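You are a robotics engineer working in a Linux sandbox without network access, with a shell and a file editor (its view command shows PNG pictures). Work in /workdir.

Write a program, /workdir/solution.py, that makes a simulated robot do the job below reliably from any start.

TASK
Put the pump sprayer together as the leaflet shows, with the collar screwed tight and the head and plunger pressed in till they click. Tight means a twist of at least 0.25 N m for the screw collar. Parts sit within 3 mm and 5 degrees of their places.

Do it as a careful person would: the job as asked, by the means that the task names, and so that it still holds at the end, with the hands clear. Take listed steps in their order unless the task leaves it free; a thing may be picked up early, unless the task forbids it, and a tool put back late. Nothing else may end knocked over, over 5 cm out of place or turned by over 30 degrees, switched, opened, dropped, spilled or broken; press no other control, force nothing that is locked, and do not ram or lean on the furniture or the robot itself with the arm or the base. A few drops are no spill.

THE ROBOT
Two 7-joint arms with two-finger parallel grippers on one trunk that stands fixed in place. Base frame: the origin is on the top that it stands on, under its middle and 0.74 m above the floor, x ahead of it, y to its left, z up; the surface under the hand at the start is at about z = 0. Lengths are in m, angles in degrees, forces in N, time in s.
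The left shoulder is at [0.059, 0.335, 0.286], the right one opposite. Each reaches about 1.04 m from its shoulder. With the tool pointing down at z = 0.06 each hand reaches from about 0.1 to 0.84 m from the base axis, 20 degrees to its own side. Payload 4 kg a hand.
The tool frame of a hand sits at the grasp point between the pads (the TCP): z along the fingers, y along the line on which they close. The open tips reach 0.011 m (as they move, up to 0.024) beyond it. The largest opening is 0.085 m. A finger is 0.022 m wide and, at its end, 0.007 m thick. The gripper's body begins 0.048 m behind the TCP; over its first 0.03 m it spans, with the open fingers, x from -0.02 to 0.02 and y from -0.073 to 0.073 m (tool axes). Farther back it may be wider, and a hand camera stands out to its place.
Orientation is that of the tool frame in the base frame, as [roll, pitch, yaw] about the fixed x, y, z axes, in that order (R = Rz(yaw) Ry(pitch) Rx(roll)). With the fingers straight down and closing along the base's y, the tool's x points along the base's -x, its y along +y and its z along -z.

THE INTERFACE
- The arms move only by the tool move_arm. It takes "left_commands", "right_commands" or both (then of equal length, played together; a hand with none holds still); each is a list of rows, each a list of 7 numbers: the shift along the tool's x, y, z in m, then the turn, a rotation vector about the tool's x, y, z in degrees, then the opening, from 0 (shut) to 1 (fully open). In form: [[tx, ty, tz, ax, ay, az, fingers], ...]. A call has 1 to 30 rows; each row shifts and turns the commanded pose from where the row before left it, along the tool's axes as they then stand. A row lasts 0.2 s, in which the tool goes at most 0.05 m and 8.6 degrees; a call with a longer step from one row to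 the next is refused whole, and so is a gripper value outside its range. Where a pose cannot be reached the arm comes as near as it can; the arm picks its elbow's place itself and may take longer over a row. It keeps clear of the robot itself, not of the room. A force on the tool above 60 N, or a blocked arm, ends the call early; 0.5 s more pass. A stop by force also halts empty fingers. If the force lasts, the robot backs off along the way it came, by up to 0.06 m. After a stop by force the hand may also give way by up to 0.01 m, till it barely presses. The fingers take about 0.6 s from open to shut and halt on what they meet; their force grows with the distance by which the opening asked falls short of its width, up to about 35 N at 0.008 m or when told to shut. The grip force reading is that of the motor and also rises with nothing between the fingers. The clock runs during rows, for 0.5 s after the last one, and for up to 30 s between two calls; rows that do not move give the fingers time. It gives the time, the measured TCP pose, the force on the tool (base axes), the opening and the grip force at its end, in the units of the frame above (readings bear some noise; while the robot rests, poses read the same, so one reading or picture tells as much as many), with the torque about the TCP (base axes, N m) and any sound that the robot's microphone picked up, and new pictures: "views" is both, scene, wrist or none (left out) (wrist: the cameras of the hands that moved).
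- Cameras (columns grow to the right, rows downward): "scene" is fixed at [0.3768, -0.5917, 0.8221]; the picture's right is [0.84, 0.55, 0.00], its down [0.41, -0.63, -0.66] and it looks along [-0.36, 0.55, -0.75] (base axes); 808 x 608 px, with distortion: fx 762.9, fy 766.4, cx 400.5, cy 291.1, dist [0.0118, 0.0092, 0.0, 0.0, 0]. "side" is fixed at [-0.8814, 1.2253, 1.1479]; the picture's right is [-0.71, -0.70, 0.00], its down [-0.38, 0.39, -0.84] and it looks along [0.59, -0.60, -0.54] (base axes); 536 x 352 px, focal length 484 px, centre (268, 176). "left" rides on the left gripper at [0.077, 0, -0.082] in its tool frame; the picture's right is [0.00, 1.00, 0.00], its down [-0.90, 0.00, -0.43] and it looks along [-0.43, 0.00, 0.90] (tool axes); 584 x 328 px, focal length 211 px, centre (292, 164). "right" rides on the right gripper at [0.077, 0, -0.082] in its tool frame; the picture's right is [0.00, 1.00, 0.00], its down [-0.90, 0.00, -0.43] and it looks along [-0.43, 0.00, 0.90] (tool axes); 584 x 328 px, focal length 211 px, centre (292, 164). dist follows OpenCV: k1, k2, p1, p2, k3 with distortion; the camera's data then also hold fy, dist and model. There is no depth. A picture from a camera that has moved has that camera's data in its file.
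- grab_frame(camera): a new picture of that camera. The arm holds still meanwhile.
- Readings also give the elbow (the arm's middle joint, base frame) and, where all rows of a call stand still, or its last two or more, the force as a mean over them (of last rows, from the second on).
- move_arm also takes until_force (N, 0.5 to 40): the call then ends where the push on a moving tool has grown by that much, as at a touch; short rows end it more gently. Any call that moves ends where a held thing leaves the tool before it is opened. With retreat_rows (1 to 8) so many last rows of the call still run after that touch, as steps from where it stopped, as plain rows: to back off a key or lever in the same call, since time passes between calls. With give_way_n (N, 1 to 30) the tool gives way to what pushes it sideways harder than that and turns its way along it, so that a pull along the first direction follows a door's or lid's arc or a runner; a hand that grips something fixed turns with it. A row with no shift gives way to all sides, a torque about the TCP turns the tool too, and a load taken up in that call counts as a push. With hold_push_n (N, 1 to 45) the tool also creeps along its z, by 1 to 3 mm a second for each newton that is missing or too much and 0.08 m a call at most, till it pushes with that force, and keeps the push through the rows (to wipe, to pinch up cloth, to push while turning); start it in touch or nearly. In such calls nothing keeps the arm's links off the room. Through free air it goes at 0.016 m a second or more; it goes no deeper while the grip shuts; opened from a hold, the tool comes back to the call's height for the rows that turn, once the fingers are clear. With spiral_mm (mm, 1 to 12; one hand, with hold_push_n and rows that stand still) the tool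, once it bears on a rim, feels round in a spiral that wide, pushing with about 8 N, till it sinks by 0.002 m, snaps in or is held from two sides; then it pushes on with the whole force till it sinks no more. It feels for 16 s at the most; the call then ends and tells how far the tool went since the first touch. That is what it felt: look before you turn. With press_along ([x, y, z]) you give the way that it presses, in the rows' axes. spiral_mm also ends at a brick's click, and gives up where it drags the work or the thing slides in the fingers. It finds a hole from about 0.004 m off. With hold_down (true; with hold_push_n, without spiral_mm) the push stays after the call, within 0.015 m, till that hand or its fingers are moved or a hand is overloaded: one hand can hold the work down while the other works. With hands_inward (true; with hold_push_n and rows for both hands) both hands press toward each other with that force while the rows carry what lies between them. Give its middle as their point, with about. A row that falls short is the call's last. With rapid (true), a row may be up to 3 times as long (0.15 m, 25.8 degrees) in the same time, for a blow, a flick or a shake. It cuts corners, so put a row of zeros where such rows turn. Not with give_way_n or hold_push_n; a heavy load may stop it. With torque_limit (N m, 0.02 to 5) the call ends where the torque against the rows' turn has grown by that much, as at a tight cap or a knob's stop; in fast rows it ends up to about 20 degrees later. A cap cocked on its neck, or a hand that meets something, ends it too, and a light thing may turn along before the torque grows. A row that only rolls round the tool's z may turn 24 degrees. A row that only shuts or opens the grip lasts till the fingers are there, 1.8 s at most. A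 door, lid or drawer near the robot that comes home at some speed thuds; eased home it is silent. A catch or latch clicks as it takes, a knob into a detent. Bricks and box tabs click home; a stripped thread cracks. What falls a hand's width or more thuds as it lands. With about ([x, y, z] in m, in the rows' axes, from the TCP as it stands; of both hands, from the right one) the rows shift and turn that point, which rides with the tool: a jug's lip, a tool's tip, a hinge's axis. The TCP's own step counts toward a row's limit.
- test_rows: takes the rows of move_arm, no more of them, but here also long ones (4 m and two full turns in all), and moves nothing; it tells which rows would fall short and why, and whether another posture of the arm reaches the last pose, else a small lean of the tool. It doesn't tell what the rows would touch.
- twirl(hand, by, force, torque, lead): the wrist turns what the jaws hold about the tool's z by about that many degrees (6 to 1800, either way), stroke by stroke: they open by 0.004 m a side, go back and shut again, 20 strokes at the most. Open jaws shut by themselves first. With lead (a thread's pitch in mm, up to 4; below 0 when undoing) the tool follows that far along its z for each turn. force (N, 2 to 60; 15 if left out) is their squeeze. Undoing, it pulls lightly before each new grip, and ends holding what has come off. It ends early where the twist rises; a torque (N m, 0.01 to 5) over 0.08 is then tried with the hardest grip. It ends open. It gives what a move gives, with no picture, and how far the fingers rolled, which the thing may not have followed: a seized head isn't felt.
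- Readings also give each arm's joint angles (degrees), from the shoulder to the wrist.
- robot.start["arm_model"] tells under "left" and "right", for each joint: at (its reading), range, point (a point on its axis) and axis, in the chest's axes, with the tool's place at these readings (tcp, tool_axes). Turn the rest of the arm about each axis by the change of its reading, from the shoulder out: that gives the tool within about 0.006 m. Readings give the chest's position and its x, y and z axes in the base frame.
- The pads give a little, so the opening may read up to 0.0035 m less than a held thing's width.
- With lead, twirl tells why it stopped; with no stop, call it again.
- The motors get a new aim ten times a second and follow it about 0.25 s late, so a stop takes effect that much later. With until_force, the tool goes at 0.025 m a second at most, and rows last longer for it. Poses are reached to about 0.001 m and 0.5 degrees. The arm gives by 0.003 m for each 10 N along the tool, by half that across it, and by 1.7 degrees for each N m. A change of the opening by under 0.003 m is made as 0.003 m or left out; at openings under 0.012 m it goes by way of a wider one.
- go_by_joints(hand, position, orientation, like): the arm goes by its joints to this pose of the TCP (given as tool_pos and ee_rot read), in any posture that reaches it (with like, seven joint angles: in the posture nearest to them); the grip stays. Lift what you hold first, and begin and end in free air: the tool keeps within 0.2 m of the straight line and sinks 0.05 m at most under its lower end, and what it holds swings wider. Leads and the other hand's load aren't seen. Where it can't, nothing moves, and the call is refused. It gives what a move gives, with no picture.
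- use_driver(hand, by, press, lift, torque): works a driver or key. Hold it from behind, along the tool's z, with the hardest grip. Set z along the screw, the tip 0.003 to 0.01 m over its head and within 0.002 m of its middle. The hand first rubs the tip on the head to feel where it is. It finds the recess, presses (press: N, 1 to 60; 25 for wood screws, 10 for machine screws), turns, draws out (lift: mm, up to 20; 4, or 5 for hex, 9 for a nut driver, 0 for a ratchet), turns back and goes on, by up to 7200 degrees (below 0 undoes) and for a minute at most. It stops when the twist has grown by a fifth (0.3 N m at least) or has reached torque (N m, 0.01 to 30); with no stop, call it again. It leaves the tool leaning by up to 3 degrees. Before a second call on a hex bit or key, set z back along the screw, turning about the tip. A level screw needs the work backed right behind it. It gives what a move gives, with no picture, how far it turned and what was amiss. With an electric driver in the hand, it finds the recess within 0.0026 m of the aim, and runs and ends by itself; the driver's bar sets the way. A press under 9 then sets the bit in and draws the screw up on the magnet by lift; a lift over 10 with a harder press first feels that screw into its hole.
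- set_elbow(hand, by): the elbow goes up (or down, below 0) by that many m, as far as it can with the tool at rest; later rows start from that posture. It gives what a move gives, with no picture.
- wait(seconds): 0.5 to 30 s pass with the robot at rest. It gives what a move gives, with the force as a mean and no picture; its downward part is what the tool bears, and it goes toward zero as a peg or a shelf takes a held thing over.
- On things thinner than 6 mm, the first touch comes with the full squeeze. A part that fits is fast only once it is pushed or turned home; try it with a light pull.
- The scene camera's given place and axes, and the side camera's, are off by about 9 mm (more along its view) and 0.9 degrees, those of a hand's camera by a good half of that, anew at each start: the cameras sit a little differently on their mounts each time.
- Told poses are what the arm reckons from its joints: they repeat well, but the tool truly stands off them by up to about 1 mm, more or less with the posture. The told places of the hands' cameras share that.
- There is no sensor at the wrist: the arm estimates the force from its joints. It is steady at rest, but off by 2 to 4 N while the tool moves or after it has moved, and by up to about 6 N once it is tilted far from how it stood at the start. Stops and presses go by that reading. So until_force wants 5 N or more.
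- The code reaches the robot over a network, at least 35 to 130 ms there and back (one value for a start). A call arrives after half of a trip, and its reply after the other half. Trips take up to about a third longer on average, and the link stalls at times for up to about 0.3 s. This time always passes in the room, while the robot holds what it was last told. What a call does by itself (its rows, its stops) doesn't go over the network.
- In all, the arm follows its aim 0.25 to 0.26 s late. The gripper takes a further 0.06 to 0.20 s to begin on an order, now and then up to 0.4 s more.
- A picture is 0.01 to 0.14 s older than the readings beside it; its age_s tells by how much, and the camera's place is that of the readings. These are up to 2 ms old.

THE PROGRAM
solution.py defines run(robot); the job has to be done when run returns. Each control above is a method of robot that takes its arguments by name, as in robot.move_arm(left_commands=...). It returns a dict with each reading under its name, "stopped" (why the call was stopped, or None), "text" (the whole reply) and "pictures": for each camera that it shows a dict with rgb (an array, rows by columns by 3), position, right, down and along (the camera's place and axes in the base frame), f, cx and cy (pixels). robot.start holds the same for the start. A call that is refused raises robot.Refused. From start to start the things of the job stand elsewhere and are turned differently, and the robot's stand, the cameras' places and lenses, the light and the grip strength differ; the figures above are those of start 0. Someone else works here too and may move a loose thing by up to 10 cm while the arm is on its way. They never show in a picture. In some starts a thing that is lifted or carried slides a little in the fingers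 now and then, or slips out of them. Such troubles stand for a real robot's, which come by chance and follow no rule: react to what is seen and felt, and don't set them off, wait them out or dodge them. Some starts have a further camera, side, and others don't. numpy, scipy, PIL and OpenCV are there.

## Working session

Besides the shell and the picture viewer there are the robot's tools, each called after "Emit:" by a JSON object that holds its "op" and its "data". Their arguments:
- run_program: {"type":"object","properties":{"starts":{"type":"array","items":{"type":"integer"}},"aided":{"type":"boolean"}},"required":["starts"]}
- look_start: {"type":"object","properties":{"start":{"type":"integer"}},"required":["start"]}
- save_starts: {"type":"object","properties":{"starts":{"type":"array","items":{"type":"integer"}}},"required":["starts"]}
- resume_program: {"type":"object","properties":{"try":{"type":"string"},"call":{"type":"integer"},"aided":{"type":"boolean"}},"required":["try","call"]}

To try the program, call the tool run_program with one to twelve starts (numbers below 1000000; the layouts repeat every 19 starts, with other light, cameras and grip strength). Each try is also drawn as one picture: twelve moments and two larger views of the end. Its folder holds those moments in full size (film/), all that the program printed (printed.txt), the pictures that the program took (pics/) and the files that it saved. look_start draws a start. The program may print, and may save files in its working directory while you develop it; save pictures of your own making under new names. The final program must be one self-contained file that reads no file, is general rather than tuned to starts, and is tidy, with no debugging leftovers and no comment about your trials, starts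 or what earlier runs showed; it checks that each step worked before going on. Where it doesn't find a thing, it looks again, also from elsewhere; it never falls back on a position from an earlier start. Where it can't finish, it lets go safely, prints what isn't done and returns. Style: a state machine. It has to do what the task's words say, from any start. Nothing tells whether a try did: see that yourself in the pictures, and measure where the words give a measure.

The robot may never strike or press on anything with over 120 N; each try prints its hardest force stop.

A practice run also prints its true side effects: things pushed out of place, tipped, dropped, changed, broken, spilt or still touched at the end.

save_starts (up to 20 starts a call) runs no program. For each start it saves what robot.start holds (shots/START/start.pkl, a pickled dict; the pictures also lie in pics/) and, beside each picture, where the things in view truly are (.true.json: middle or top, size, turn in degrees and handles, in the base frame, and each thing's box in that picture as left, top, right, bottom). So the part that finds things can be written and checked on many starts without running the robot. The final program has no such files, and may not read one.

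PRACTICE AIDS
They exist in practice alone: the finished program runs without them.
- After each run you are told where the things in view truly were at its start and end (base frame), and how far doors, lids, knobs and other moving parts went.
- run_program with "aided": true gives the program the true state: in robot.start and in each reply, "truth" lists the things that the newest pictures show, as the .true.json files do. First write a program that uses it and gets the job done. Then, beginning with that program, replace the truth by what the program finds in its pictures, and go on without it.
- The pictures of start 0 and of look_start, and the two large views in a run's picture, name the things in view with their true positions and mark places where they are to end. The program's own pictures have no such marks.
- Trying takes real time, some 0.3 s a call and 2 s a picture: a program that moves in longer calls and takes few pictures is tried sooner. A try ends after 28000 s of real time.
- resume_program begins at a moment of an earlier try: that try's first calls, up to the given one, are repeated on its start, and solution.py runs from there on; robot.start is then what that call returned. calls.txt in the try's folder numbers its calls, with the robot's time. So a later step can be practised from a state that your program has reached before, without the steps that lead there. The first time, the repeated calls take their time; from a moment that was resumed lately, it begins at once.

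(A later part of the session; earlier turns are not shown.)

```bash
cd /workdir; cat dev/p/10_geometry* dev/p/15_parts* dev/p/20_arm*
```

```text
"""Assembles the pump sprayer: seal, barrel, screw collar, head and plunger, in the leaflet's order.

Lengths are in metres, angles in degrees and poses are 4 x 4 matrices in the base frame.
A part's frame sits in the middle of its top face, with z up along its axis.
"""
import collections
import heapq
import itertools
import math
from dataclasses import dataclass

import cv2
import numpy as np
from scipy.optimize import least_squares
from scipy.spatial.transform import Rotation


class Setback(Exception):
    """A step did not work out; the state machine decides what to try next."""
    cost = 1


class DeadEnd(Setback):
    """Every way to do a step has been weighed or tried in vain."""
    cost = 20


class Blocked(Setback):
    """An arm could not go the way that was planned."""


# ---------------------------------------------------------------- geometry

UP = np.array([0.0, 0.0, 1.0])


def frame(position=(0, 0, 0), axes=None):
    pose = np.eye(4)
    pose[:3, 3] = position
    if axes is not None:
        pose[:3, :3] = axes
    return pose


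def shift(x=0.0, y=0.0, z=0.0):
    return frame((x, y, z))


def turn(axis, degrees):
    return frame(axes=Rotation.from_euler(axis, degrees, degrees=True).as_matrix())


def raised(pose, height):
    return shift(z=height) @ pose


def pointing_down(position, heading, lean=0.0):
    """A tool pose with the fingers down and the camera standing out toward the heading."""
    return frame(position) @ turn("z", heading) @ turn("x", 180) @ turn("y", lean)


def twisted(twist):
    """The pose for a shift and a rotation vector in degrees, or a stack of poses for rows of them."""
    poses = np.tile(np.eye(4), (*twist.shape[:-1], 1, 1))
    poses[..., :3, 3] = twist[..., :3]
    poses[..., :3, :3] = Rotation.from_rotvec(twist[..., 3:], degrees=True).as_matrix()
    return poses


def twist_of(pose):
    return np.r_[pose[:3, 3], Rotation.from_matrix(pose[:3, :3]).as_rotvec(degrees=True)]


def moved(pose, points):
    """Points carried by a pose, or by each of a stack of poses."""
    offset = pose[:3, 3] if pose.ndim == 2 else pose[:, None, :3, 3]
    return np.asarray(points) @ np.swapaxes(pose[..., :3, :3], -1, -2) + offset


def bearing(vector):
    return math.degrees(math.atan2(vector[1], vector[0]))


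def wrapped(angle, period=360.0):
    return (angle + period / 2) % period - period / 2


def unit(vectors):
    return vectors / np.linalg.norm(vectors, axis=-1, keepdims=True)


def tilt(poses):
    """The angle between the vertical and the z axis of a pose, or of each of a stack of poses."""
    return np.degrees(np.arccos(np.clip(poses[..., 2, 2], -1, 1)))


def angle_between(a, b):
    return float(np.linalg.norm(twist_of(np.linalg.inv(a) @ b)[3:]))


def gap(a, b):
    """The level distance between two poses."""
    return float(np.linalg.norm(a[:2, 3] - b[:2, 3]))


class Solids:
    """Boxes with rounded edges; a rod is such a box without width."""

    def __init__(self):
        self.poses, self.halves, self.radii = [], [], []

    def box(self, pose, low, high, radius=0.0):
        low, high = np.array(low, float), np.array(high, float)
        self.poses.append(pose @ frame((low + high) / 2))
        self.halves.append((high - low) / 2)
        self.radii.append(radius)

    def rod(self, start, end, radius):
        along = np.subtract(end, start)
        axes = Rotation.align_vectors([along], [UP])[0].as_matrix()
        self.box(frame(start, axes), (0, 0, 0), (0, 0, np.linalg.norm(along)), radius)

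    def distance(self, points):
        poses = np.array(self.poses)
        local = (points[None] - poses[:, None, :3, 3]) @ poses[:, :3, :3]
        beyond = np.abs(local) - np.array(self.halves)[:, None]
        each = np.linalg.norm(np.maximum(beyond, 0), axis=2) + np.minimum(beyond.max(2), 0)
        return (each - np.array(self.radii)[:, None]).min(0)


class Chain:
    """The kinematics of one arm, from the robot's own description (joint angles in radians)."""

    def __init__(self, model, chest):
        self.rest = np.radians(model["at"])
        self.limits = np.radians(model["range"])
        self.points = moved(chest, model["point"])
        self.axes = unit(np.array(model["axis"])) @ chest[:3, :3].T
        tool_axes = Rotation.from_matrix(np.array(model["tool_axes"]).T).as_matrix()
        self.tool = chest @ frame(model["tcp"], tool_axes)
        self.cross = np.cross(np.eye(3)[None], self.axes[:, None])
        self.shoulder = self.points[1]

    def forward(self, joints):
        """The tool's pose, and a point on each joint's axis with that axis."""
        angles = (joints - self.rest)[:, None, None]
        turns = np.eye(3) + np.sin(angles) * self.cross + (1 - np.cos(angles)) * self.cross @ self.cross
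        spin, offset = np.eye(3), np.zeros(3)
        points, axes = np.empty((7, 3)), np.empty((7, 3))
        for i in range(7):
            points[i], axes[i] = spin @ self.points[i] + offset, spin @ self.axes[i]
            spin = spin @ turns[i]
            offset = points[i] - spin @ self.points[i]
        return frame(offset, spin) @ self.tool, points, axes

    def solve(self, goal, seed):
        """Joint angles for a pose, with the upper arm's roll as in the seed; None if out of reach."""
        joints = np.array(seed, float)
        for _ in range(50):
            pose, points, axes = self.forward(joints)
            twist = cv2.Rodrigues(goal[:3, :3] @ pose[:3, :3].T)[0].ravel()
            error = np.r_[goal[:3, 3] - pose[:3, 3], 0.3 * twist, 0.1 * (seed[2] - joints[2])]
            if np.abs(error).max() < 2e-4:
                joints = wrapped(joints, 2 * np.pi)
                spare = np.minimum(joints - self.limits[:, 0], self.limits[:, 1] - joints)
                straight = joints[3] < math.radians(15)
                return None if straight or spare.min() < math.radians(3) else joints
            slope = np.vstack([np.cross(axes, pose[:3, 3] - points).T, 0.3 * axes.T, 0.1 * np.eye(7)[2]])
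            step = np.linalg.solve(slope.T @ slope + 1e-5 * np.eye(7), slope.T @ error)
            joints += step * min(1.0, 0.4 / np.abs(step).max())
        return None

    def posture(self, goal):
        """The plain elbow-up posture for a pose, or None."""
        wrist = moved(goal, (0, 0, -WRIST_TO_TOOL))
        swing = math.radians(bearing(wrist - self.shoulder)) * np.sign(self.axes[0, 2])
        seed = np.array([swing, 0.4, 0.0, 1.6, 0.0, 1.1, 0.0])
        seed[6] = math.radians(wrapped(bearing(self.forward(seed)[0][:3, 0]) - bearing(goal[:3, 0])))
        return self.solve(goal, seed)


# ---------------------------------------------------------------- the hand's shape

WRIST_TO_TOOL = 0.309
FULL_OPENING = 0.085


def fingertip(width):
    """How far the fingertips reach beyond the tool point at this opening."""
    return math.sqrt(0.057 ** 2 - (width / 2 - 0.005) ** 2) - 0.0326


def finger_balls(width):
    """The fingers as rows of x, y, z and radius in the tool frame."""
    return np.array([(x, side * (width / 2 + 0.006), fingertip(width) - back, 0.0075)
                     for side in (-1, 1) for x in (-0.005, 0.005) for back in (0.0075, 0.019, 0.031)])


def hand_balls(width):
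    """The rest of the hand: linkage, palm, wrist and camera."""
    balls = [(0, 0, -back, 0.042) for back in (0.115, 0.145, 0.175, 0.205, 0.24, 0.275)]
    balls += [(0.083, 0, -0.094, 0.023), (0.055, 0, -0.112, 0.016)]
    balls += [(-0.044, 0, -0.09, 0.022), (-0.044, 0, -0.11, 0.022)]
    for side in (-1, 1):
        balls += [(0, side * (width / 2 + 0.02), fingertip(width) - 0.05, 0.018),
                  (0, side * 0.053, -0.055, 0.02), (0, side * 0.053, -0.078, 0.02),
                  (0, side * 0.015, -0.072, 0.028), (0.06, side * 0.028, -0.153, 0.026)]
    return np.array(balls)


def link_balls(points):
    """The upper arm and the forearm, given the points on the joints' axes."""
    shoulder, elbow, wrist = points[1], points[3], points[5]
    balls = [(*(shoulder + (elbow - shoulder) * s), 0.05) for s in np.linspace(0.3, 0.9, 5)]
    balls += [(*(elbow + (wrist - elbow) * s), 0.048) for s in np.linspace(0.2, 0.8, 4)]
    return np.array(balls + [(*elbow, 0.07), (*wrist, 0.06)])


def clearance(solids, poses, balls):
    """The least distance between the solids and balls that ride on a pose, or on each of many poses."""
    centres = moved(poses, balls[:, :3])
    return (solids.distance(centres.reshape(-1, 3)).reshape(centres.shape[:-1]) - balls[:, 3]).min(-1)



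# ---------------------------------------------------------------- the parts

@dataclass(frozen=True, eq=False)
class Handle:
    """A round place where the fingers can close on a part."""
    pose: np.ndarray    # its middle in the part's frame, with z along its axis
    width: float
    bite: float         # how far the fingertips reach past its middle
    leans: range = range(-70, 71, 5)    # of the tool against its axis
    headings: range = range(0, 360, 5)

    @property
    def opening(self):
        return self.width + 0.022

    def grasp(self, heading, lean):
        """The tool's pose in the part's frame."""
        middle = (0, 0, 0.005 * abs(math.sin(math.radians(lean))))
        return self.pose @ pointing_down(middle, heading, lean) @ shift(z=self.bite - fingertip(self.width))

    def squared(self, grip):
        """The part's pose in the tool frame once the pads have centred this place and lie flat on it."""
        held, between_pads = grip @ self.pose, (1, 0, 1)
        spin = Rotation.align_vectors([held[:3, 2] * between_pads], [held[:3, 2]])[0].as_matrix()
        return frame(held[:3, 3] * between_pads, spin @ held[:3, :3]) @ np.linalg.inv(self.pose)


@dataclass(frozen=True, eq=False)
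class Part:
    name: str
    host: str           # the thing on whose axis it goes
    handle: Handle      # by which it is put in
    spares: tuple       # handles by which it can be moved when it has fallen
    stored: float       # the height of the top face where it waits
    lift: float         # how far it has to rise to come free
    gates: tuple        # heights of the top face over the neck at which an edge has to find a hole
    seat: float         # the height of the top face over the neck when it is in place
    push: float         # the force that takes it home
    balls: tuple        # its shape, as rows of x, y, z and radius
    rests: tuple        # the ways to rest on the table, the handiest first
    clicks: bool = False
    spins: range = range(0, 360, 20)    # the angles about its axis at which it may go in


def resting(height, tip=0.0, roll=0.0):
    return shift(z=height) @ turn("y", tip) @ turn("x", roll)


def crosswise(axis, width, heights):
    """Handles along a rod, which the fingers take from the side."""
    leans = (*range(-120, -59, 10), *range(60, 121, 10))
    return tuple(Handle(axis @ shift(z=height), width, min(0.008, 0.002 + width / 3), leans) for height in heights)


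LANCE = resting(-0.0122, tip=90)

SEAL = Part("seal", "bottle", Handle(shift(z=-0.003), 0.040, 0.005),
            spares=(Handle(resting(-0.009, 180), 0.030, 0.004),),
            stored=0.012, lift=0.04, gates=(0.012,), seat=0.004, push=8.0,
            balls=((0, 0, -0.012, 0.02),),
            rests=(resting(0.012), resting(0, 180)))
BARREL = Part("barrel", "bottle", Handle(shift(z=-0.016), 0.024, 0.012),
              spares=crosswise(frame(), 0.025, (-0.06, -0.088)) + crosswise(frame(), 0.0065, (-0.12, -0.145)),
              stored=0.170, lift=0.135, gates=(0.160, 0.106), seat=0.044, push=10.0,
              balls=((0, 0, -0.012, 0.013), (0, 0, -0.038, 0.02), (0, 0, -0.065, 0.013), (0, 0, -0.09, 0.013),
                     (0, 0, -0.12, 0.008), (0, 0, -0.148, 0.008), (0, 0, -0.16, 0.008)),
              rests=(resting(0.024, 83.4), resting(0.072, 64), resting(0.112, 46), resting(0.013, 100),
                     resting(0.156), resting(0.286)),
              spins=range(0, 360, 90))  # at other angles to the head, the two bind
COLLAR = Part("collar", "barrel", Handle(shift(z=-0.009), 0.052, 0.008),
              spares=(Handle(resting(-0.013, 180), 0.052, 0.008),),
              stored=0.022, lift=0.04, gates=(0.066, 0.047, 0.030), seat=0.021, push=8.0,
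              balls=((0, 0, -0.018, 0.028),),
              rests=(resting(0.022), resting(0, 180)))
HEAD = Part("head", "barrel", Handle(shift(z=-0.012), 0.038, 0.011, headings=(0, 180)),
            spares=crosswise(LANCE, 0.011, (0.034, 0.058)),
            stored=0.040, lift=0.05, gates=(0.075,), seat=0.044, push=30.0, clicks=True, spins=range(1),
            balls=((0, 0, -0.018, 0.021), (-0.035, 0, -0.013, 0.014), (-0.06, 0, -0.013, 0.014),
                   (-0.083, 0, -0.013, 0.014), (0.035, 0, -0.013, 0.01), (0.06, 0, -0.013, 0.01),
                   (0.086, 0, -0.013, 0.01)),
            rests=(resting(0.031), resting(0.019, roll=90), resting(0.019, roll=-90), resting(0, roll=180)))
PLUNGER = Part("plunger", "head", Handle(shift(z=-0.009), 0.034, 0.009),
               spares=crosswise(frame(), 0.008, (-0.042, -0.065, -0.09)),
               stored=0.158, lift=0.11, gates=(0.162,), seat=0.072, push=25.0, clicks=True,
               balls=((0, 0, -0.016, 0.018), (0, 0, -0.05, 0.011), (0, 0, -0.08, 0.011), (0, 0, -0.108, 0.011)),
               rests=(resting(0.018, 84.9), resting(0.118), resting(0.056, 65), resting(0.084, 47),
                      resting(0.016, 102), resting(0.248)))
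STEPS = (SEAL, BARREL, COLLAR, HEAD, PLUNGER)

NECK_HEIGHT = 0.129
COLLAR_TIGHT = 0.012    # the collar's top over the neck once it is screwed down
THREAD_PITCH = 3.0      # mm
TIGHTENING = 0.4        # N m


def balls_at(part, pose):
    balls = np.array(part.balls)
    return np.c_[moved(pose, balls[:, :3]), balls[:, 3]]


def middle_of(part, pose):
    return balls_at(part, pose)[:, :3].mean(0)


def lift_from(part, pose):
    """How far to lift a part from this pose; one that stands high up is free already."""
    return min(part.lift, max(0.02, 0.31 - pose[2, 3]))


# ---------------------------------------------------------------- moving the arms

def check_free(reply):
    if reply["stopped"]:
        raise Blocked(f"a move was cut short: {reply['stopped']}")
    return reply


class Link:
    """The robot's controls, its latest readings and the sounds that it has heard."""

    def __init__(self, robot):
        self.robot = robot
        self.readings = robot.start
        self.sounds = []

    def call(self, control, **arguments):
        try:
            reply = getattr(self.robot, control)(**arguments)
        except self.robot.Refused as refusal:
            raise Blocked(f"{control} was refused: {refusal}") from refusal
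        if "left_tool_pos" in reply:
            self.readings = reply
        if reply.get("heard"):
            self.sounds.append(str(reply["heard"]))
        return reply


class Arm:
    """One arm with its gripper: readings and plain moves."""

    def __init__(self, link, side):
        start = link.readings
        self.link, self.side = link, side
        self.chain = Chain(start["arm_model"][side], frame(start["chest position"], np.array(start["chest axes"]).T))
        self.opening = FULL_OPENING
        self.camera = None
        outward = np.sign(self.chain.shoulder[1])
        self.rest = pointing_down((0.3, 0.6 * outward, 0.38), 45 * outward)

    def reading(self, name):
        return self.link.readings[f"{self.side}_{name}"]

    @property
    def pose(self):
        return frame(self.reading("tool_pos")) @ turn("xyz", self.reading("ee_rot"))

    @property
    def joints(self):
        return np.radians(self.reading("joint angles"))

    @property
    def width(self):
        return self.reading("gripper_width")

    def rows(self, start, goal, step=0.04):
        way = goal[:3, 3] - start[:3, 3]
        spin = Rotation.from_matrix(start[:3, :3].T @ goal[:3, :3]).as_rotvec()
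        count = max(1, math.ceil(np.linalg.norm(way) / step), math.ceil(math.degrees(np.linalg.norm(spin)) / 8))
        axes = [start[:3, :3] @ Rotation.from_rotvec(spin * i / count).as_matrix() for i in range(count)]
        return [[*(a.T @ way / count), *np.degrees(spin / count)] for a in axes]

    def commands(self, rows):
        fingers = min(1.0, self.opening / FULL_OPENING)
        return {f"{self.side}_commands": [[*map(float, row), fingers] for row in rows]}

    def move(self, rows, **options):
        for first in range(0, len(rows), 30):
            reply = self.link.call("move_arm", **self.commands(rows[first:first + 30]), **options)
            if any("out of reach" in key for key in reply):
                raise Blocked(f"the {self.side} arm fell short")
            if reply["stopped"]:
                break
        return reply

    def line(self, goal, step=0.04, **options):
        return self.move(self.rows(self.pose, goal, step), **options)

    def pause(self, rows=1, **options):
        return self.move([[0] * 6] * rows, **options)

    def set_opening(self, width):
        self.opening = width
        return self.pause(2)

    def rise(self, height):
        """Goes straight up by so much, or as far as the arm reaches."""
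        goals = (raised(self.pose, up) for up in np.arange(height, 0, -0.02))
        goal = next((pose for pose in goals if self.chain.solve(pose, self.joints) is not None), self.pose)
        return self.line(goal, step=0.02)

    def feel(self, goal, force):
        """Goes slowly toward a pose; tells whether something stopped the tool on the way."""
        return bool(self.line(goal, step=0.005, until_force=force)["stopped"])

    def press(self, force, rows, way=-UP, **options):
        return self.pause(rows, hold_push_n=force, press_along=(way @ self.pose[:3, :3]).tolist(), **options)

    def look(self):
        picture = self.pause(views="wrist")["pictures"][self.side]
        self.camera = self.camera or Camera(picture, self.pose)
        return View(picture, self.camera, self.pose, self.width)

    def swing(self, goal, joints):
        """Turns the joints evenly to a posture, in legs so short that the robot does not pick another way."""
        legs = math.ceil(np.degrees(np.abs(joints - self.joints)[:6].max()) / 60)
        for posture in np.linspace(self.joints, joints, legs + 1)[1:-1]:
            check_free(self.swing_once(self.chain.forward(posture)[0], posture))
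        return self.swing_once(goal, joints)

    def swing_once(self, goal, joints):
        """Goes by the joints, or has the tool trace that path if the robot will not."""
        angles = Rotation.from_matrix(goal[:3, :3]).as_euler("xyz", degrees=True)
        try:
            return self.link.call("go_by_joints", hand=self.side, position=goal[:3, 3].tolist(),
                                  orientation=angles.tolist(), like=np.degrees(joints).tolist())
        except Blocked:
            between = [self.chain.forward(each)[0] for each in np.linspace(self.joints, joints, 9)[1:-1]]
            path = [self.pose, *between, goal]
            return self.move([row for start, end in zip(path, path[1:]) for row in self.rows(start, end, 0.03)])
```

```bash
cd /workdir; cat dev/p/30_plan* dev/p/40_shapes*
```

```text
# ---------------------------------------------------------------- planning

LOOK_HEIGHT = 0.06
OPEN_AIR = np.array([0.25, 0.0, 0.38])      # high over the middle of the table
SPOTS = np.array([(x, y, 0.0) for x in np.arange(0.12, 0.37, 0.06) for y in np.arange(-0.24, 0.25, 0.06)])
ATTITUDES = np.array([pointing_down((0, 0, 0), 0, lean) @ turn("x", roll)
                      for lean in range(-40, 66, 5) for roll in range(-40, 41, 5) if abs(roll) + abs(lean) / 2 <= 40])


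class Table(dict):
    """The poses of the things that have been seen, by name."""

    def covers(self, without):
        """The bodies that may hide a thing from a camera, each with its pose."""
        return [(body, pose) for name, pose in self.items() if name != without for body in SHAPES.get(name, ())]

    def solids(self, without=None):
        solids = Solids()
        solids.box(frame(), (0.68, -1, 0), (1, 1, 1))
        if "bottle" in self:
            solids.box(self["bottle"], (0, 0, -0.1), (0, 0, -0.057), 0.046)
            solids.box(self["bottle"], (0, 0, -0.03), (0, 0, -0.018), 0.02)
        if "nest" in self:
            solids.box(self["nest"], (-0.07, -0.07, -NECK_HEIGHT), (0.07, 0.07, -0.12))
            solids.box(self["nest"], (-0.056, -0.056, -NECK_HEIGHT), (0.056, 0.056, -0.1))
        if "rack" in self:
            solids.box(self["rack"], (-0.046, -0.033, 0), (0.102, 0.033, 0.13))
        if "board" in self:
            solids.box(self["board"], (-0.093, -0.03, 0), (0.034, 0.03, 0.009))
        if "leaflet" in self:
            solids.box(self["leaflet"] @ turn("y", 30), (0, -0.22, 0), (0.1, 0.22, 0.32))
        for part in STEPS:
            if part.name in self and part is not without:
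                for *centre, radius in part.balls:
                    solids.box(self[part.name], centre, centre, radius)
        return solids


class Space:
    """The room that one arm has to move in."""

    def __init__(self, arm, other_arm, other_joints, table, without=None):
        self.arm = arm
        self.things = table.solids(without)
        self.things.box(frame(), (-0.09, -0.03, 0), (0.067, 0.03, 0.102))
        self.body = Solids()
        self.body.rod((0, 0, 0), (0, 0, 0.03), 0.047)
        self.body.rod((0.005, 0, 0.1), (-0.27, 0, 1.0), 0.018)
        for each in (arm, other_arm):
            self.body.rod(each.chain.shoulder * (1, 1, 0), each.chain.shoulder, 0.05)
        points = other_arm.chain.forward(other_joints)[1]
        for joint in (1, 3):
            self.body.rod(points[joint], points[joint + 2], 0.055)
        room = np.minimum(self.things.distance(SPOTS), self.body.distance(SPOTS))
        self.free_spots = SPOTS[np.argsort(-room)[:4]]
        self.things.box(frame(), (-1, -1, -0.1), (1, 1, 0))

    def spare(self, poses, width, joints=None, load=None, caution=0.0):
        """The least room left, beyond the safety margins, with the tool at a pose or at each of many."""
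        fingers, hand = finger_balls(width), hand_balls(width)
        if load is not None:
            hand = np.r_[hand, load]
        tips = clearance(self.things, poses, fingers) - 0.0015      # they may come close to what lies below them
        flanks = clearance(self.things, raised(poses, 0.01), fingers) - 0.001 - 2 * caution
        spare = np.min([np.where(tips < 0, tips, flanks),
                        clearance(self.things, poses, hand) - 0.005 - caution,
                        clearance(self.body, poses, np.r_[fingers, hand]) - 0.011], axis=0)
        if joints is not None:
            links = link_balls(self.arm.chain.forward(joints)[1])
            spare = min(spare, *(clearance(solids, frame(), links) - 0.01 for solids in (self.things, self.body)))
        return spare

    def reach(self, pose, width, rise):
        """The postures at a pose and straight above it, with the least room on the way; None if out of reach."""
        postures = [self.arm.chain.posture(pose)]
        poses = [raised(pose, height) for height in np.linspace(0, rise, 4)]
        for each in poses[1:]:
            if postures[-1] is not None:
                postures.append(self.arm.chain.solve(each, postures[-1]))
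        if postures[-1] is None:
            return None
        return postures, min(self.spare(each, width, joints) for each, joints in zip(poses, postures))

    def free_between(self, start, end, width, load):
        steps = max(2, math.ceil(math.degrees(np.abs(end - start)[:6].max()) / 2),
                    math.ceil(math.degrees(abs(end[6] - start[6])) / 8))
        return all(self.spare(self.arm.chain.forward(joints)[0], width, joints, load, caution=0.012) > 0
                   for joints in np.linspace(start, end, steps))

    def gateways(self, pose, joints, width, load):
        """Poses near this one that a straight move reaches, as (distance, pose, posture)."""
        inward = unit((OPEN_AIR - pose[:3, 3]) * (1, 1, 0) + (1e-6, 0, 0))
        found = [(0.0, pose, joints)]
        for direction in (UP, -pose[:3, 2], unit(UP + inward)):
            posture = joints
            for distance in np.arange(0.02, 0.31, 0.02):
                gate = frame(direction * distance) @ pose
                posture = self.arm.chain.solve(gate, posture)
                if posture is None or (direction is not UP and self.spare(gate, width, posture, load) < 0):
                    break
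                if round(distance * 100) % 6 == 4:
                    found.append((distance + 0.05 * (direction is not UP), gate, posture))
        return found

    def route(self, joints, goal, width, load):
        """A straight move out, a swing of the joints and a straight move in; None if there is none."""
        posture = self.arm.chain.posture(goal)
        if posture is None:
            return None
        exits = self.gateways(self.arm.chain.forward(joints)[0], joints, width, load)
        entries = self.gateways(goal, posture, width, load)
        for out, into in sorted(itertools.product(exits, entries), key=lambda pair: pair[0][0] + pair[1][0]):
            if self.free_between(out[2], into[2], width, load):
                return out, into
        return None


def strain(postures):
    """A cost for postures close to the limits of the elbow and the wrist."""
    angles = np.degrees(postures)
    return (max(0, angles[:, 3].max() - 137) / 8 + max(0, 50 - angles[:, 3].min()) / 20
            + max(0, np.abs(angles[:, 6]).max() - 120) / 100)


def crowding(spare):
    return 200 * max(0.0, 0.012 - spare)


def travel(space, goal, load=None, detour=True):
    """Takes the tool to a pose in free air, clear of everything known.

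    The arm picks its own elbow in a straight move, so the way is planned afresh after each one.
    """
    arm = space.arm
    for _ in range(4):
        route = space.route(arm.joints, goal, arm.width, load)
        if route is None:
            break
        (way_out, exit_pose, _), (way_in, entry_pose, posture) = route
        if way_out:
            check_free(arm.line(exit_pose))
            continue
        check_free(arm.swing(entry_pose, posture))
        if way_in:
            check_free(arm.line(goal, step=0.03))
        return
    if not detour:
        raise Blocked(f"the {arm.side} arm has no free way")
    travel(space, pointing_down(OPEN_AIR, bearing(OPEN_AIR - arm.chain.shoulder)), load, detour=False)
    travel(space, goal, load, detour=False)


def viewpoints(space, point, spins):
    """Tool poses at a point, or as little above it as there is room, with the hand turned to each angle."""
    arm, found = space.arm, []
    for spin in sorted(spins, reverse=bool(arm.joints[6] < 0)):
        lowest = pointing_down(point, bearing(point - arm.chain.shoulder) + spin)
        for pose in (raised(lowest, up) for up in (0, 0.06, 0.12, 0.18)):
            if (way := space.reach(pose, FULL_OPENING, 0)) and way[1] > 0.005:
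                found.append(pose)
                break
    return found


def best_placing(space, part, grasp, target, wrist):
    """The target of a held part, turned about the bottle's axis to suit the arm; None if there is no way."""
    options = []
    for spin in part.spins:
        turned = target @ turn("z", spin)
        way = space.reach(raised(turned, part.seat) @ grasp, part.handle.opening,
                          max(part.gates[0] - part.seat + 0.02, LOOK_HEIGHT))
        if way and way[1] >= 0:
            postures, spare = way
            options.append((strain(postures) + crowding(spare) + abs(postures[-1][6] - wrist) / 10, turned))
    return min(options, key=lambda option: option[0], default=(0, None))[1]


def upset(part, grips):
    """How far a held part would be from its handiest way to rest, for each of the hand's attitudes over the table."""
    return np.abs(tilt(ATTITUDES @ grips[..., None, :, :]) - tilt(part.rests[0])) + (180 - tilt(ATTITUDES)) / 10


def layings(space, part, grip, opening):
    """The tool's poses that set a held part down on a free spot, beginning with its handiest way to rest."""
    for attitude in ATTITUDES[np.argsort(upset(part, grip))]:
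        balls = balls_at(part, attitude @ grip)
        over_spot = frame((*-balls[0, :2], 0.003 - (balls[:, 2] - balls[:, 3]).min())) @ attitude
        poses = np.array([frame(spot) @ turn("z", heading) @ over_spot
                          for spot in space.free_spots for heading in range(0, 360, 45)])
        with_part = space.spare(raised(poses, 0.01), opening, load=balls_at(part, grip))
        for pose in poses[np.minimum(space.spare(poses, opening), with_part) >= 0]:
            way = space.reach(pose, opening, LOOK_HEIGHT)
            if way and way[1] >= 0 and strain(way[0]) < 1:
                yield pose


def grasps(spaces, busy_arm, part, place, handles, bother):
    """The ways in which an arm can take a part, as (space, handle, grasp, wrist angle), the easiest first.

    The function bother rates a stack of grasps by how well they suit what comes next.
    """
    queue, order, rise = [], itertools.count(), max(lift_from(part, place), LOOK_HEIGHT)
    for handle, space in itertools.product(handles, spaces):
        candidates = np.array([handle.grasp(*angles) for angles in itertools.product(handle.headings, handle.leans)])
        costs = bother(candidates) + 0.5 * (space.arm is not busy_arm)
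        spares = np.min([space.spare(raised(place, up) @ candidates, handle.opening) for up in (0, 0.03)], axis=0)
        queue += [(cost + crowding(spare), next(order), cost, space, handle, grasp, None)
                  for cost, spare, grasp in zip(costs, spares, candidates) if spare >= 0]
    heapq.heapify(queue)
    while queue:
        _, number, cost, space, handle, grasp, wrist = heapq.heappop(queue)
        if wrist is not None:
            yield space, handle, grasp, wrist
        elif (way := space.reach(place @ grasp, handle.opening, rise)) and way[1] >= 0:
            postures, spare = way
            total = cost + crowding(spare) + strain(postures) + abs(postures[0][6]) / 20
            heapq.heappush(queue, (total, number, cost, space, handle, grasp, postures[-1][6]))


def direct_plans(spaces, busy_arm, part, place, target):
    """Ways to take a part so that it can be put in at once, as (arm, handle, grasp)."""
    def slant(candidates):
        angle = 180 - np.minimum(tilt(candidates), tilt(place @ candidates))
        return angle / 10 + 0.3 * (angle > 1) + 0.2 * (candidates[:, 2, 0] < -0.01)

    for space, handle, grasp, wrist in grasps(spaces, busy_arm, part, place, [part.handle], slant):
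        if best_placing(space, part, grasp, target, wrist) is not None:
            yield space.arm, handle, grasp


def laying_plans(spaces, busy_arm, part, place):
    """Ways to take a part so that it can be set down more handily, as (arm, handle, grasp)."""
    def remainder(candidates):
        return upset(part, np.linalg.inv(candidates)).min(1) / 10 + (180 - tilt(place @ candidates)) / 30

    for space, handle, grasp, _ in grasps(spaces, busy_arm, part, place, part.spares, remainder):
        if next(layings(space, part, np.linalg.inv(grasp), handle.opening), None) is not None:
            yield space.arm, handle, grasp



# ---------------------------------------------------------------- what things look like

EDGE_SPACING = 0.002


def circle(radius, height, spacing):
    """Points round a level circle, and the tangents there."""
    angles = np.linspace(0, 2 * np.pi, max(12, round(2 * np.pi * radius / spacing)), endpoint=False)
    outward = np.c_[np.cos(angles), np.sin(angles), 0 * angles]
    return radius * outward + height * UP, np.cross(UP, outward)


def segment(start, end, spacing):
    """Points along a straight line, and the tangents there."""
    count = min(60, max(1, round(np.linalg.norm(end - start) / spacing)))
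    return start + np.outer((np.arange(count) + 0.5) / count, end - start), np.tile(unit(end - start), (count, 1))


def crossing(start, way, low, high):
    """The shares of their way at which rays enter and leave the space between two planes."""
    way = np.where(np.abs(way) < 1e-9, 1e-9, way)
    return np.sort([(low - start) / way, (high - start) / way], axis=0)


class Body:
    """A simple solid of one colour. With rounded edges it is a smaller core grown by that rounding."""

    def __init__(self, colour, rounding, pose):
        self.colour, self.rounding, self.pose = colour, rounding, pose

    def contour(self, eye):
        """Points on the edges that the body shows to an eye, and the tangents there."""
        points, tangents = map(np.vstack, zip(*self.edges(eye)))
        if not self.rounding:
            seen = ~self.hides(points, eye, -2e-4)
            return points[seen], tangents[seen]
        outward = unit(np.cross(tangents, eye - points))
        outward *= np.sign(((points - points.mean(0)) * outward).sum(1, keepdims=True))
        outermost = (points * outward).sum(1) > (outward @ points.T).max(1) - 1e-4
        return (points + self.rounding * outward)[outermost], tangents[outermost]


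class Drum(Body):
    """A cylinder about its own z axis, hollow if it has a bore."""

    def __init__(self, colour, radius, top, bottom, bore=0.0, rounding=0.0, pose=frame()):
        super().__init__(colour, rounding, pose)
        self.radius, self.top, self.bottom, self.bore = radius - rounding, top - rounding, bottom + rounding, bore

    def edges(self, eye):
        near, far = sorted((self.top, self.bottom), key=lambda height: abs(eye[2] - height))
        curves = [circle(self.radius, height, EDGE_SPACING) for height in (near, far)]
        if self.bore:
            curves.append(circle(self.bore, near, EDGE_SPACING))
        if math.hypot(*eye[:2]) > 1.5 * self.radius:
            spread = math.degrees(math.acos(self.radius / math.hypot(*eye[:2])))
            for side in (-1, 1):
                ends = moved(turn("z", bearing(eye) + side * spread), [(self.radius, 0, near), (self.radius, 0, far)])
                curves.append(segment(*ends, 2 * EDGE_SPACING))
        return curves

    def skin(self):
        ends = [((self.radius + self.bore) / 2, height) for height in (self.top, self.bottom)]
        walls = [(self.radius, height) for height in np.linspace(self.top, self.bottom, 4)[1:3]]
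        return np.vstack([circle(radius, height, 0.008)[0] for radius, height in ends + walls])

    def hides(self, points, eye, margin):
        way = eye - points
        a, b = (way[:, :2] ** 2).sum(1) + 1e-12, (points[:, :2] * way[:, :2]).sum(1)

        def within(radius):
            root = np.sqrt(np.maximum(b ** 2 - a * ((points[:, :2] ** 2).sum(1) - radius ** 2), 0))
            return (-b - root) / a, (-b + root) / a

        level = crossing(points[:, 2], way[:, 2], self.bottom - margin, self.top + margin)
        wall, hole = within(self.radius + margin), within(self.bore and self.bore - margin)
        enter, leave = np.maximum(np.maximum(level[0], wall[0]), 0), np.minimum(np.minimum(level[1], wall[1]), 1)
        return (enter < leave) & ((enter < hole[0]) | (leave > hole[1]))


class Block(Body):
    """A box between two corners."""

    def __init__(self, colour, low, high, rounding=0.0, pose=frame()):
        super().__init__(colour, rounding, pose)
        self.low, self.high = np.add(low, rounding), np.subtract(high, rounding)

    def edges(self, eye):
        return [segment(np.array(corner), np.where(np.arange(3) == axis, self.high, corner), EDGE_SPACING)
                for corner in itertools.product(*zip(self.low, self.high)) for axis in range(3)
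                if corner[axis] == self.low[axis] and self.high[axis] - self.low[axis] > 0.005]

    def skin(self):
        ticks = (0, 0.06, 0.35, 0.65, 0.94, 1)
        shares = [share for share in itertools.product(ticks, repeat=3) if share.count(0) + share.count(1) == 1]
        return self.low + np.array(shares) * (self.high - self.low)

    def hides(self, points, eye, margin):
        enter, leave = crossing(points, eye - points, self.low - margin, self.high + margin)
        return np.maximum(enter.max(1), 0) < np.minimum(leave.min(1), 1)


class Plate(Block):
    """A thin box, whose colour shows only on its top, round what stands on it."""

    def skin(self):
        (x0, y0, _), (x1, y1, _) = self.low + 0.005, self.high - 0.005
        corners = np.array([(x, y, self.high[2]) for x, y in ((x0, y0), (x1, y0), (x1, y1), (x0, y1), (x0, y0))])
        return np.vstack([segment(start, end, 0.015)[0] for start, end in zip(corners, corners[1:])])


RACK_TOP = (Plate("wood", (-0.04, -0.028, 0.128), (0.098, 0.028, 0.131)),)
SHAPES = {
    "leaflet": (Block("white", (0, -0.212, 0), (0.003, 0.212, 0.305), pose=turn("y", 30)),),
    "rack": (Block("wood", (-0.046, -0.033, 0), (0.102, 0.033, 0.129)),),
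    "nest": (Plate("wood", (-0.07, -0.07, -0.129), (0.07, 0.07, -0.121)),),
    "bottle": (Drum("white", 0.0203, 0, -0.024, bore=0.0155), Drum("white", 0.0462, -0.022, -0.124, rounding=0.027)),
    "seal": (Drum("red", 0.0202, 0, -0.003, bore=0.0131), Drum("red", 0.015, -0.003, -0.012, bore=0.0131)),
    "barrel": (Drum("grey", 0.0115, 0, -0.0365, bore=0.0091), Drum("grey", 0.0198, -0.0362, -0.0384),
               Drum("grey", 0.0126, -0.038, -0.102), Drum("grey", 0.003, -0.102, -0.157)),
    "collar": (Drum("dark", 0.0261, 0, -0.0216, bore=0.021), Drum("dark", 0.022, -0.0001, -0.003, bore=0.0129)),
    "head": (Drum("green", 0.0189, 0, -0.029, bore=0.0119),
             Block("green", (-0.0916, -0.0107, -0.02), (-0.017, 0.0107, -0.0038), rounding=0.006),
             Block("dark", (-0.0573, -0.0067, -0.0069), (-0.0268, 0.0067, 0.0002), rounding=0.003),
             Drum("green", 0.0056, 0.072, 0.016, pose=LANCE), Drum("yellow", 0.0075, 0.0848, 0.0717, pose=LANCE)),
    "plunger": (Drum("yellow", 0.0169, 0, -0.0187, rounding=0.004), Drum("dark", 0.0137, -0.018, -0.0263),
                Drum("grey", 0.0042, -0.026, -0.107), Drum("red", 0.0084, -0.1058, -0.1146, rounding=0.001)),
}


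def finger_blocks(width):
    """The fingers and their linkage in the tool frame, a little oversize."""
    tip = fingertip(width)
    return [Block("dark", low, high, pose=turn("z", side)) for side in (0, 180) for low, high in (
        ((-0.013, width / 2 - 0.0005, tip - 0.045), (0.013, width / 2 + 0.011, tip + 0.002)),
        ((-0.018, width / 2 + 0.006, -0.09), (0.018, width / 2 + 0.026, tip - 0.02)),
        ((-0.022, width / 2 + 0.002, -0.09), (0.022, width / 2 + 0.036, tip - 0.042)))]
```

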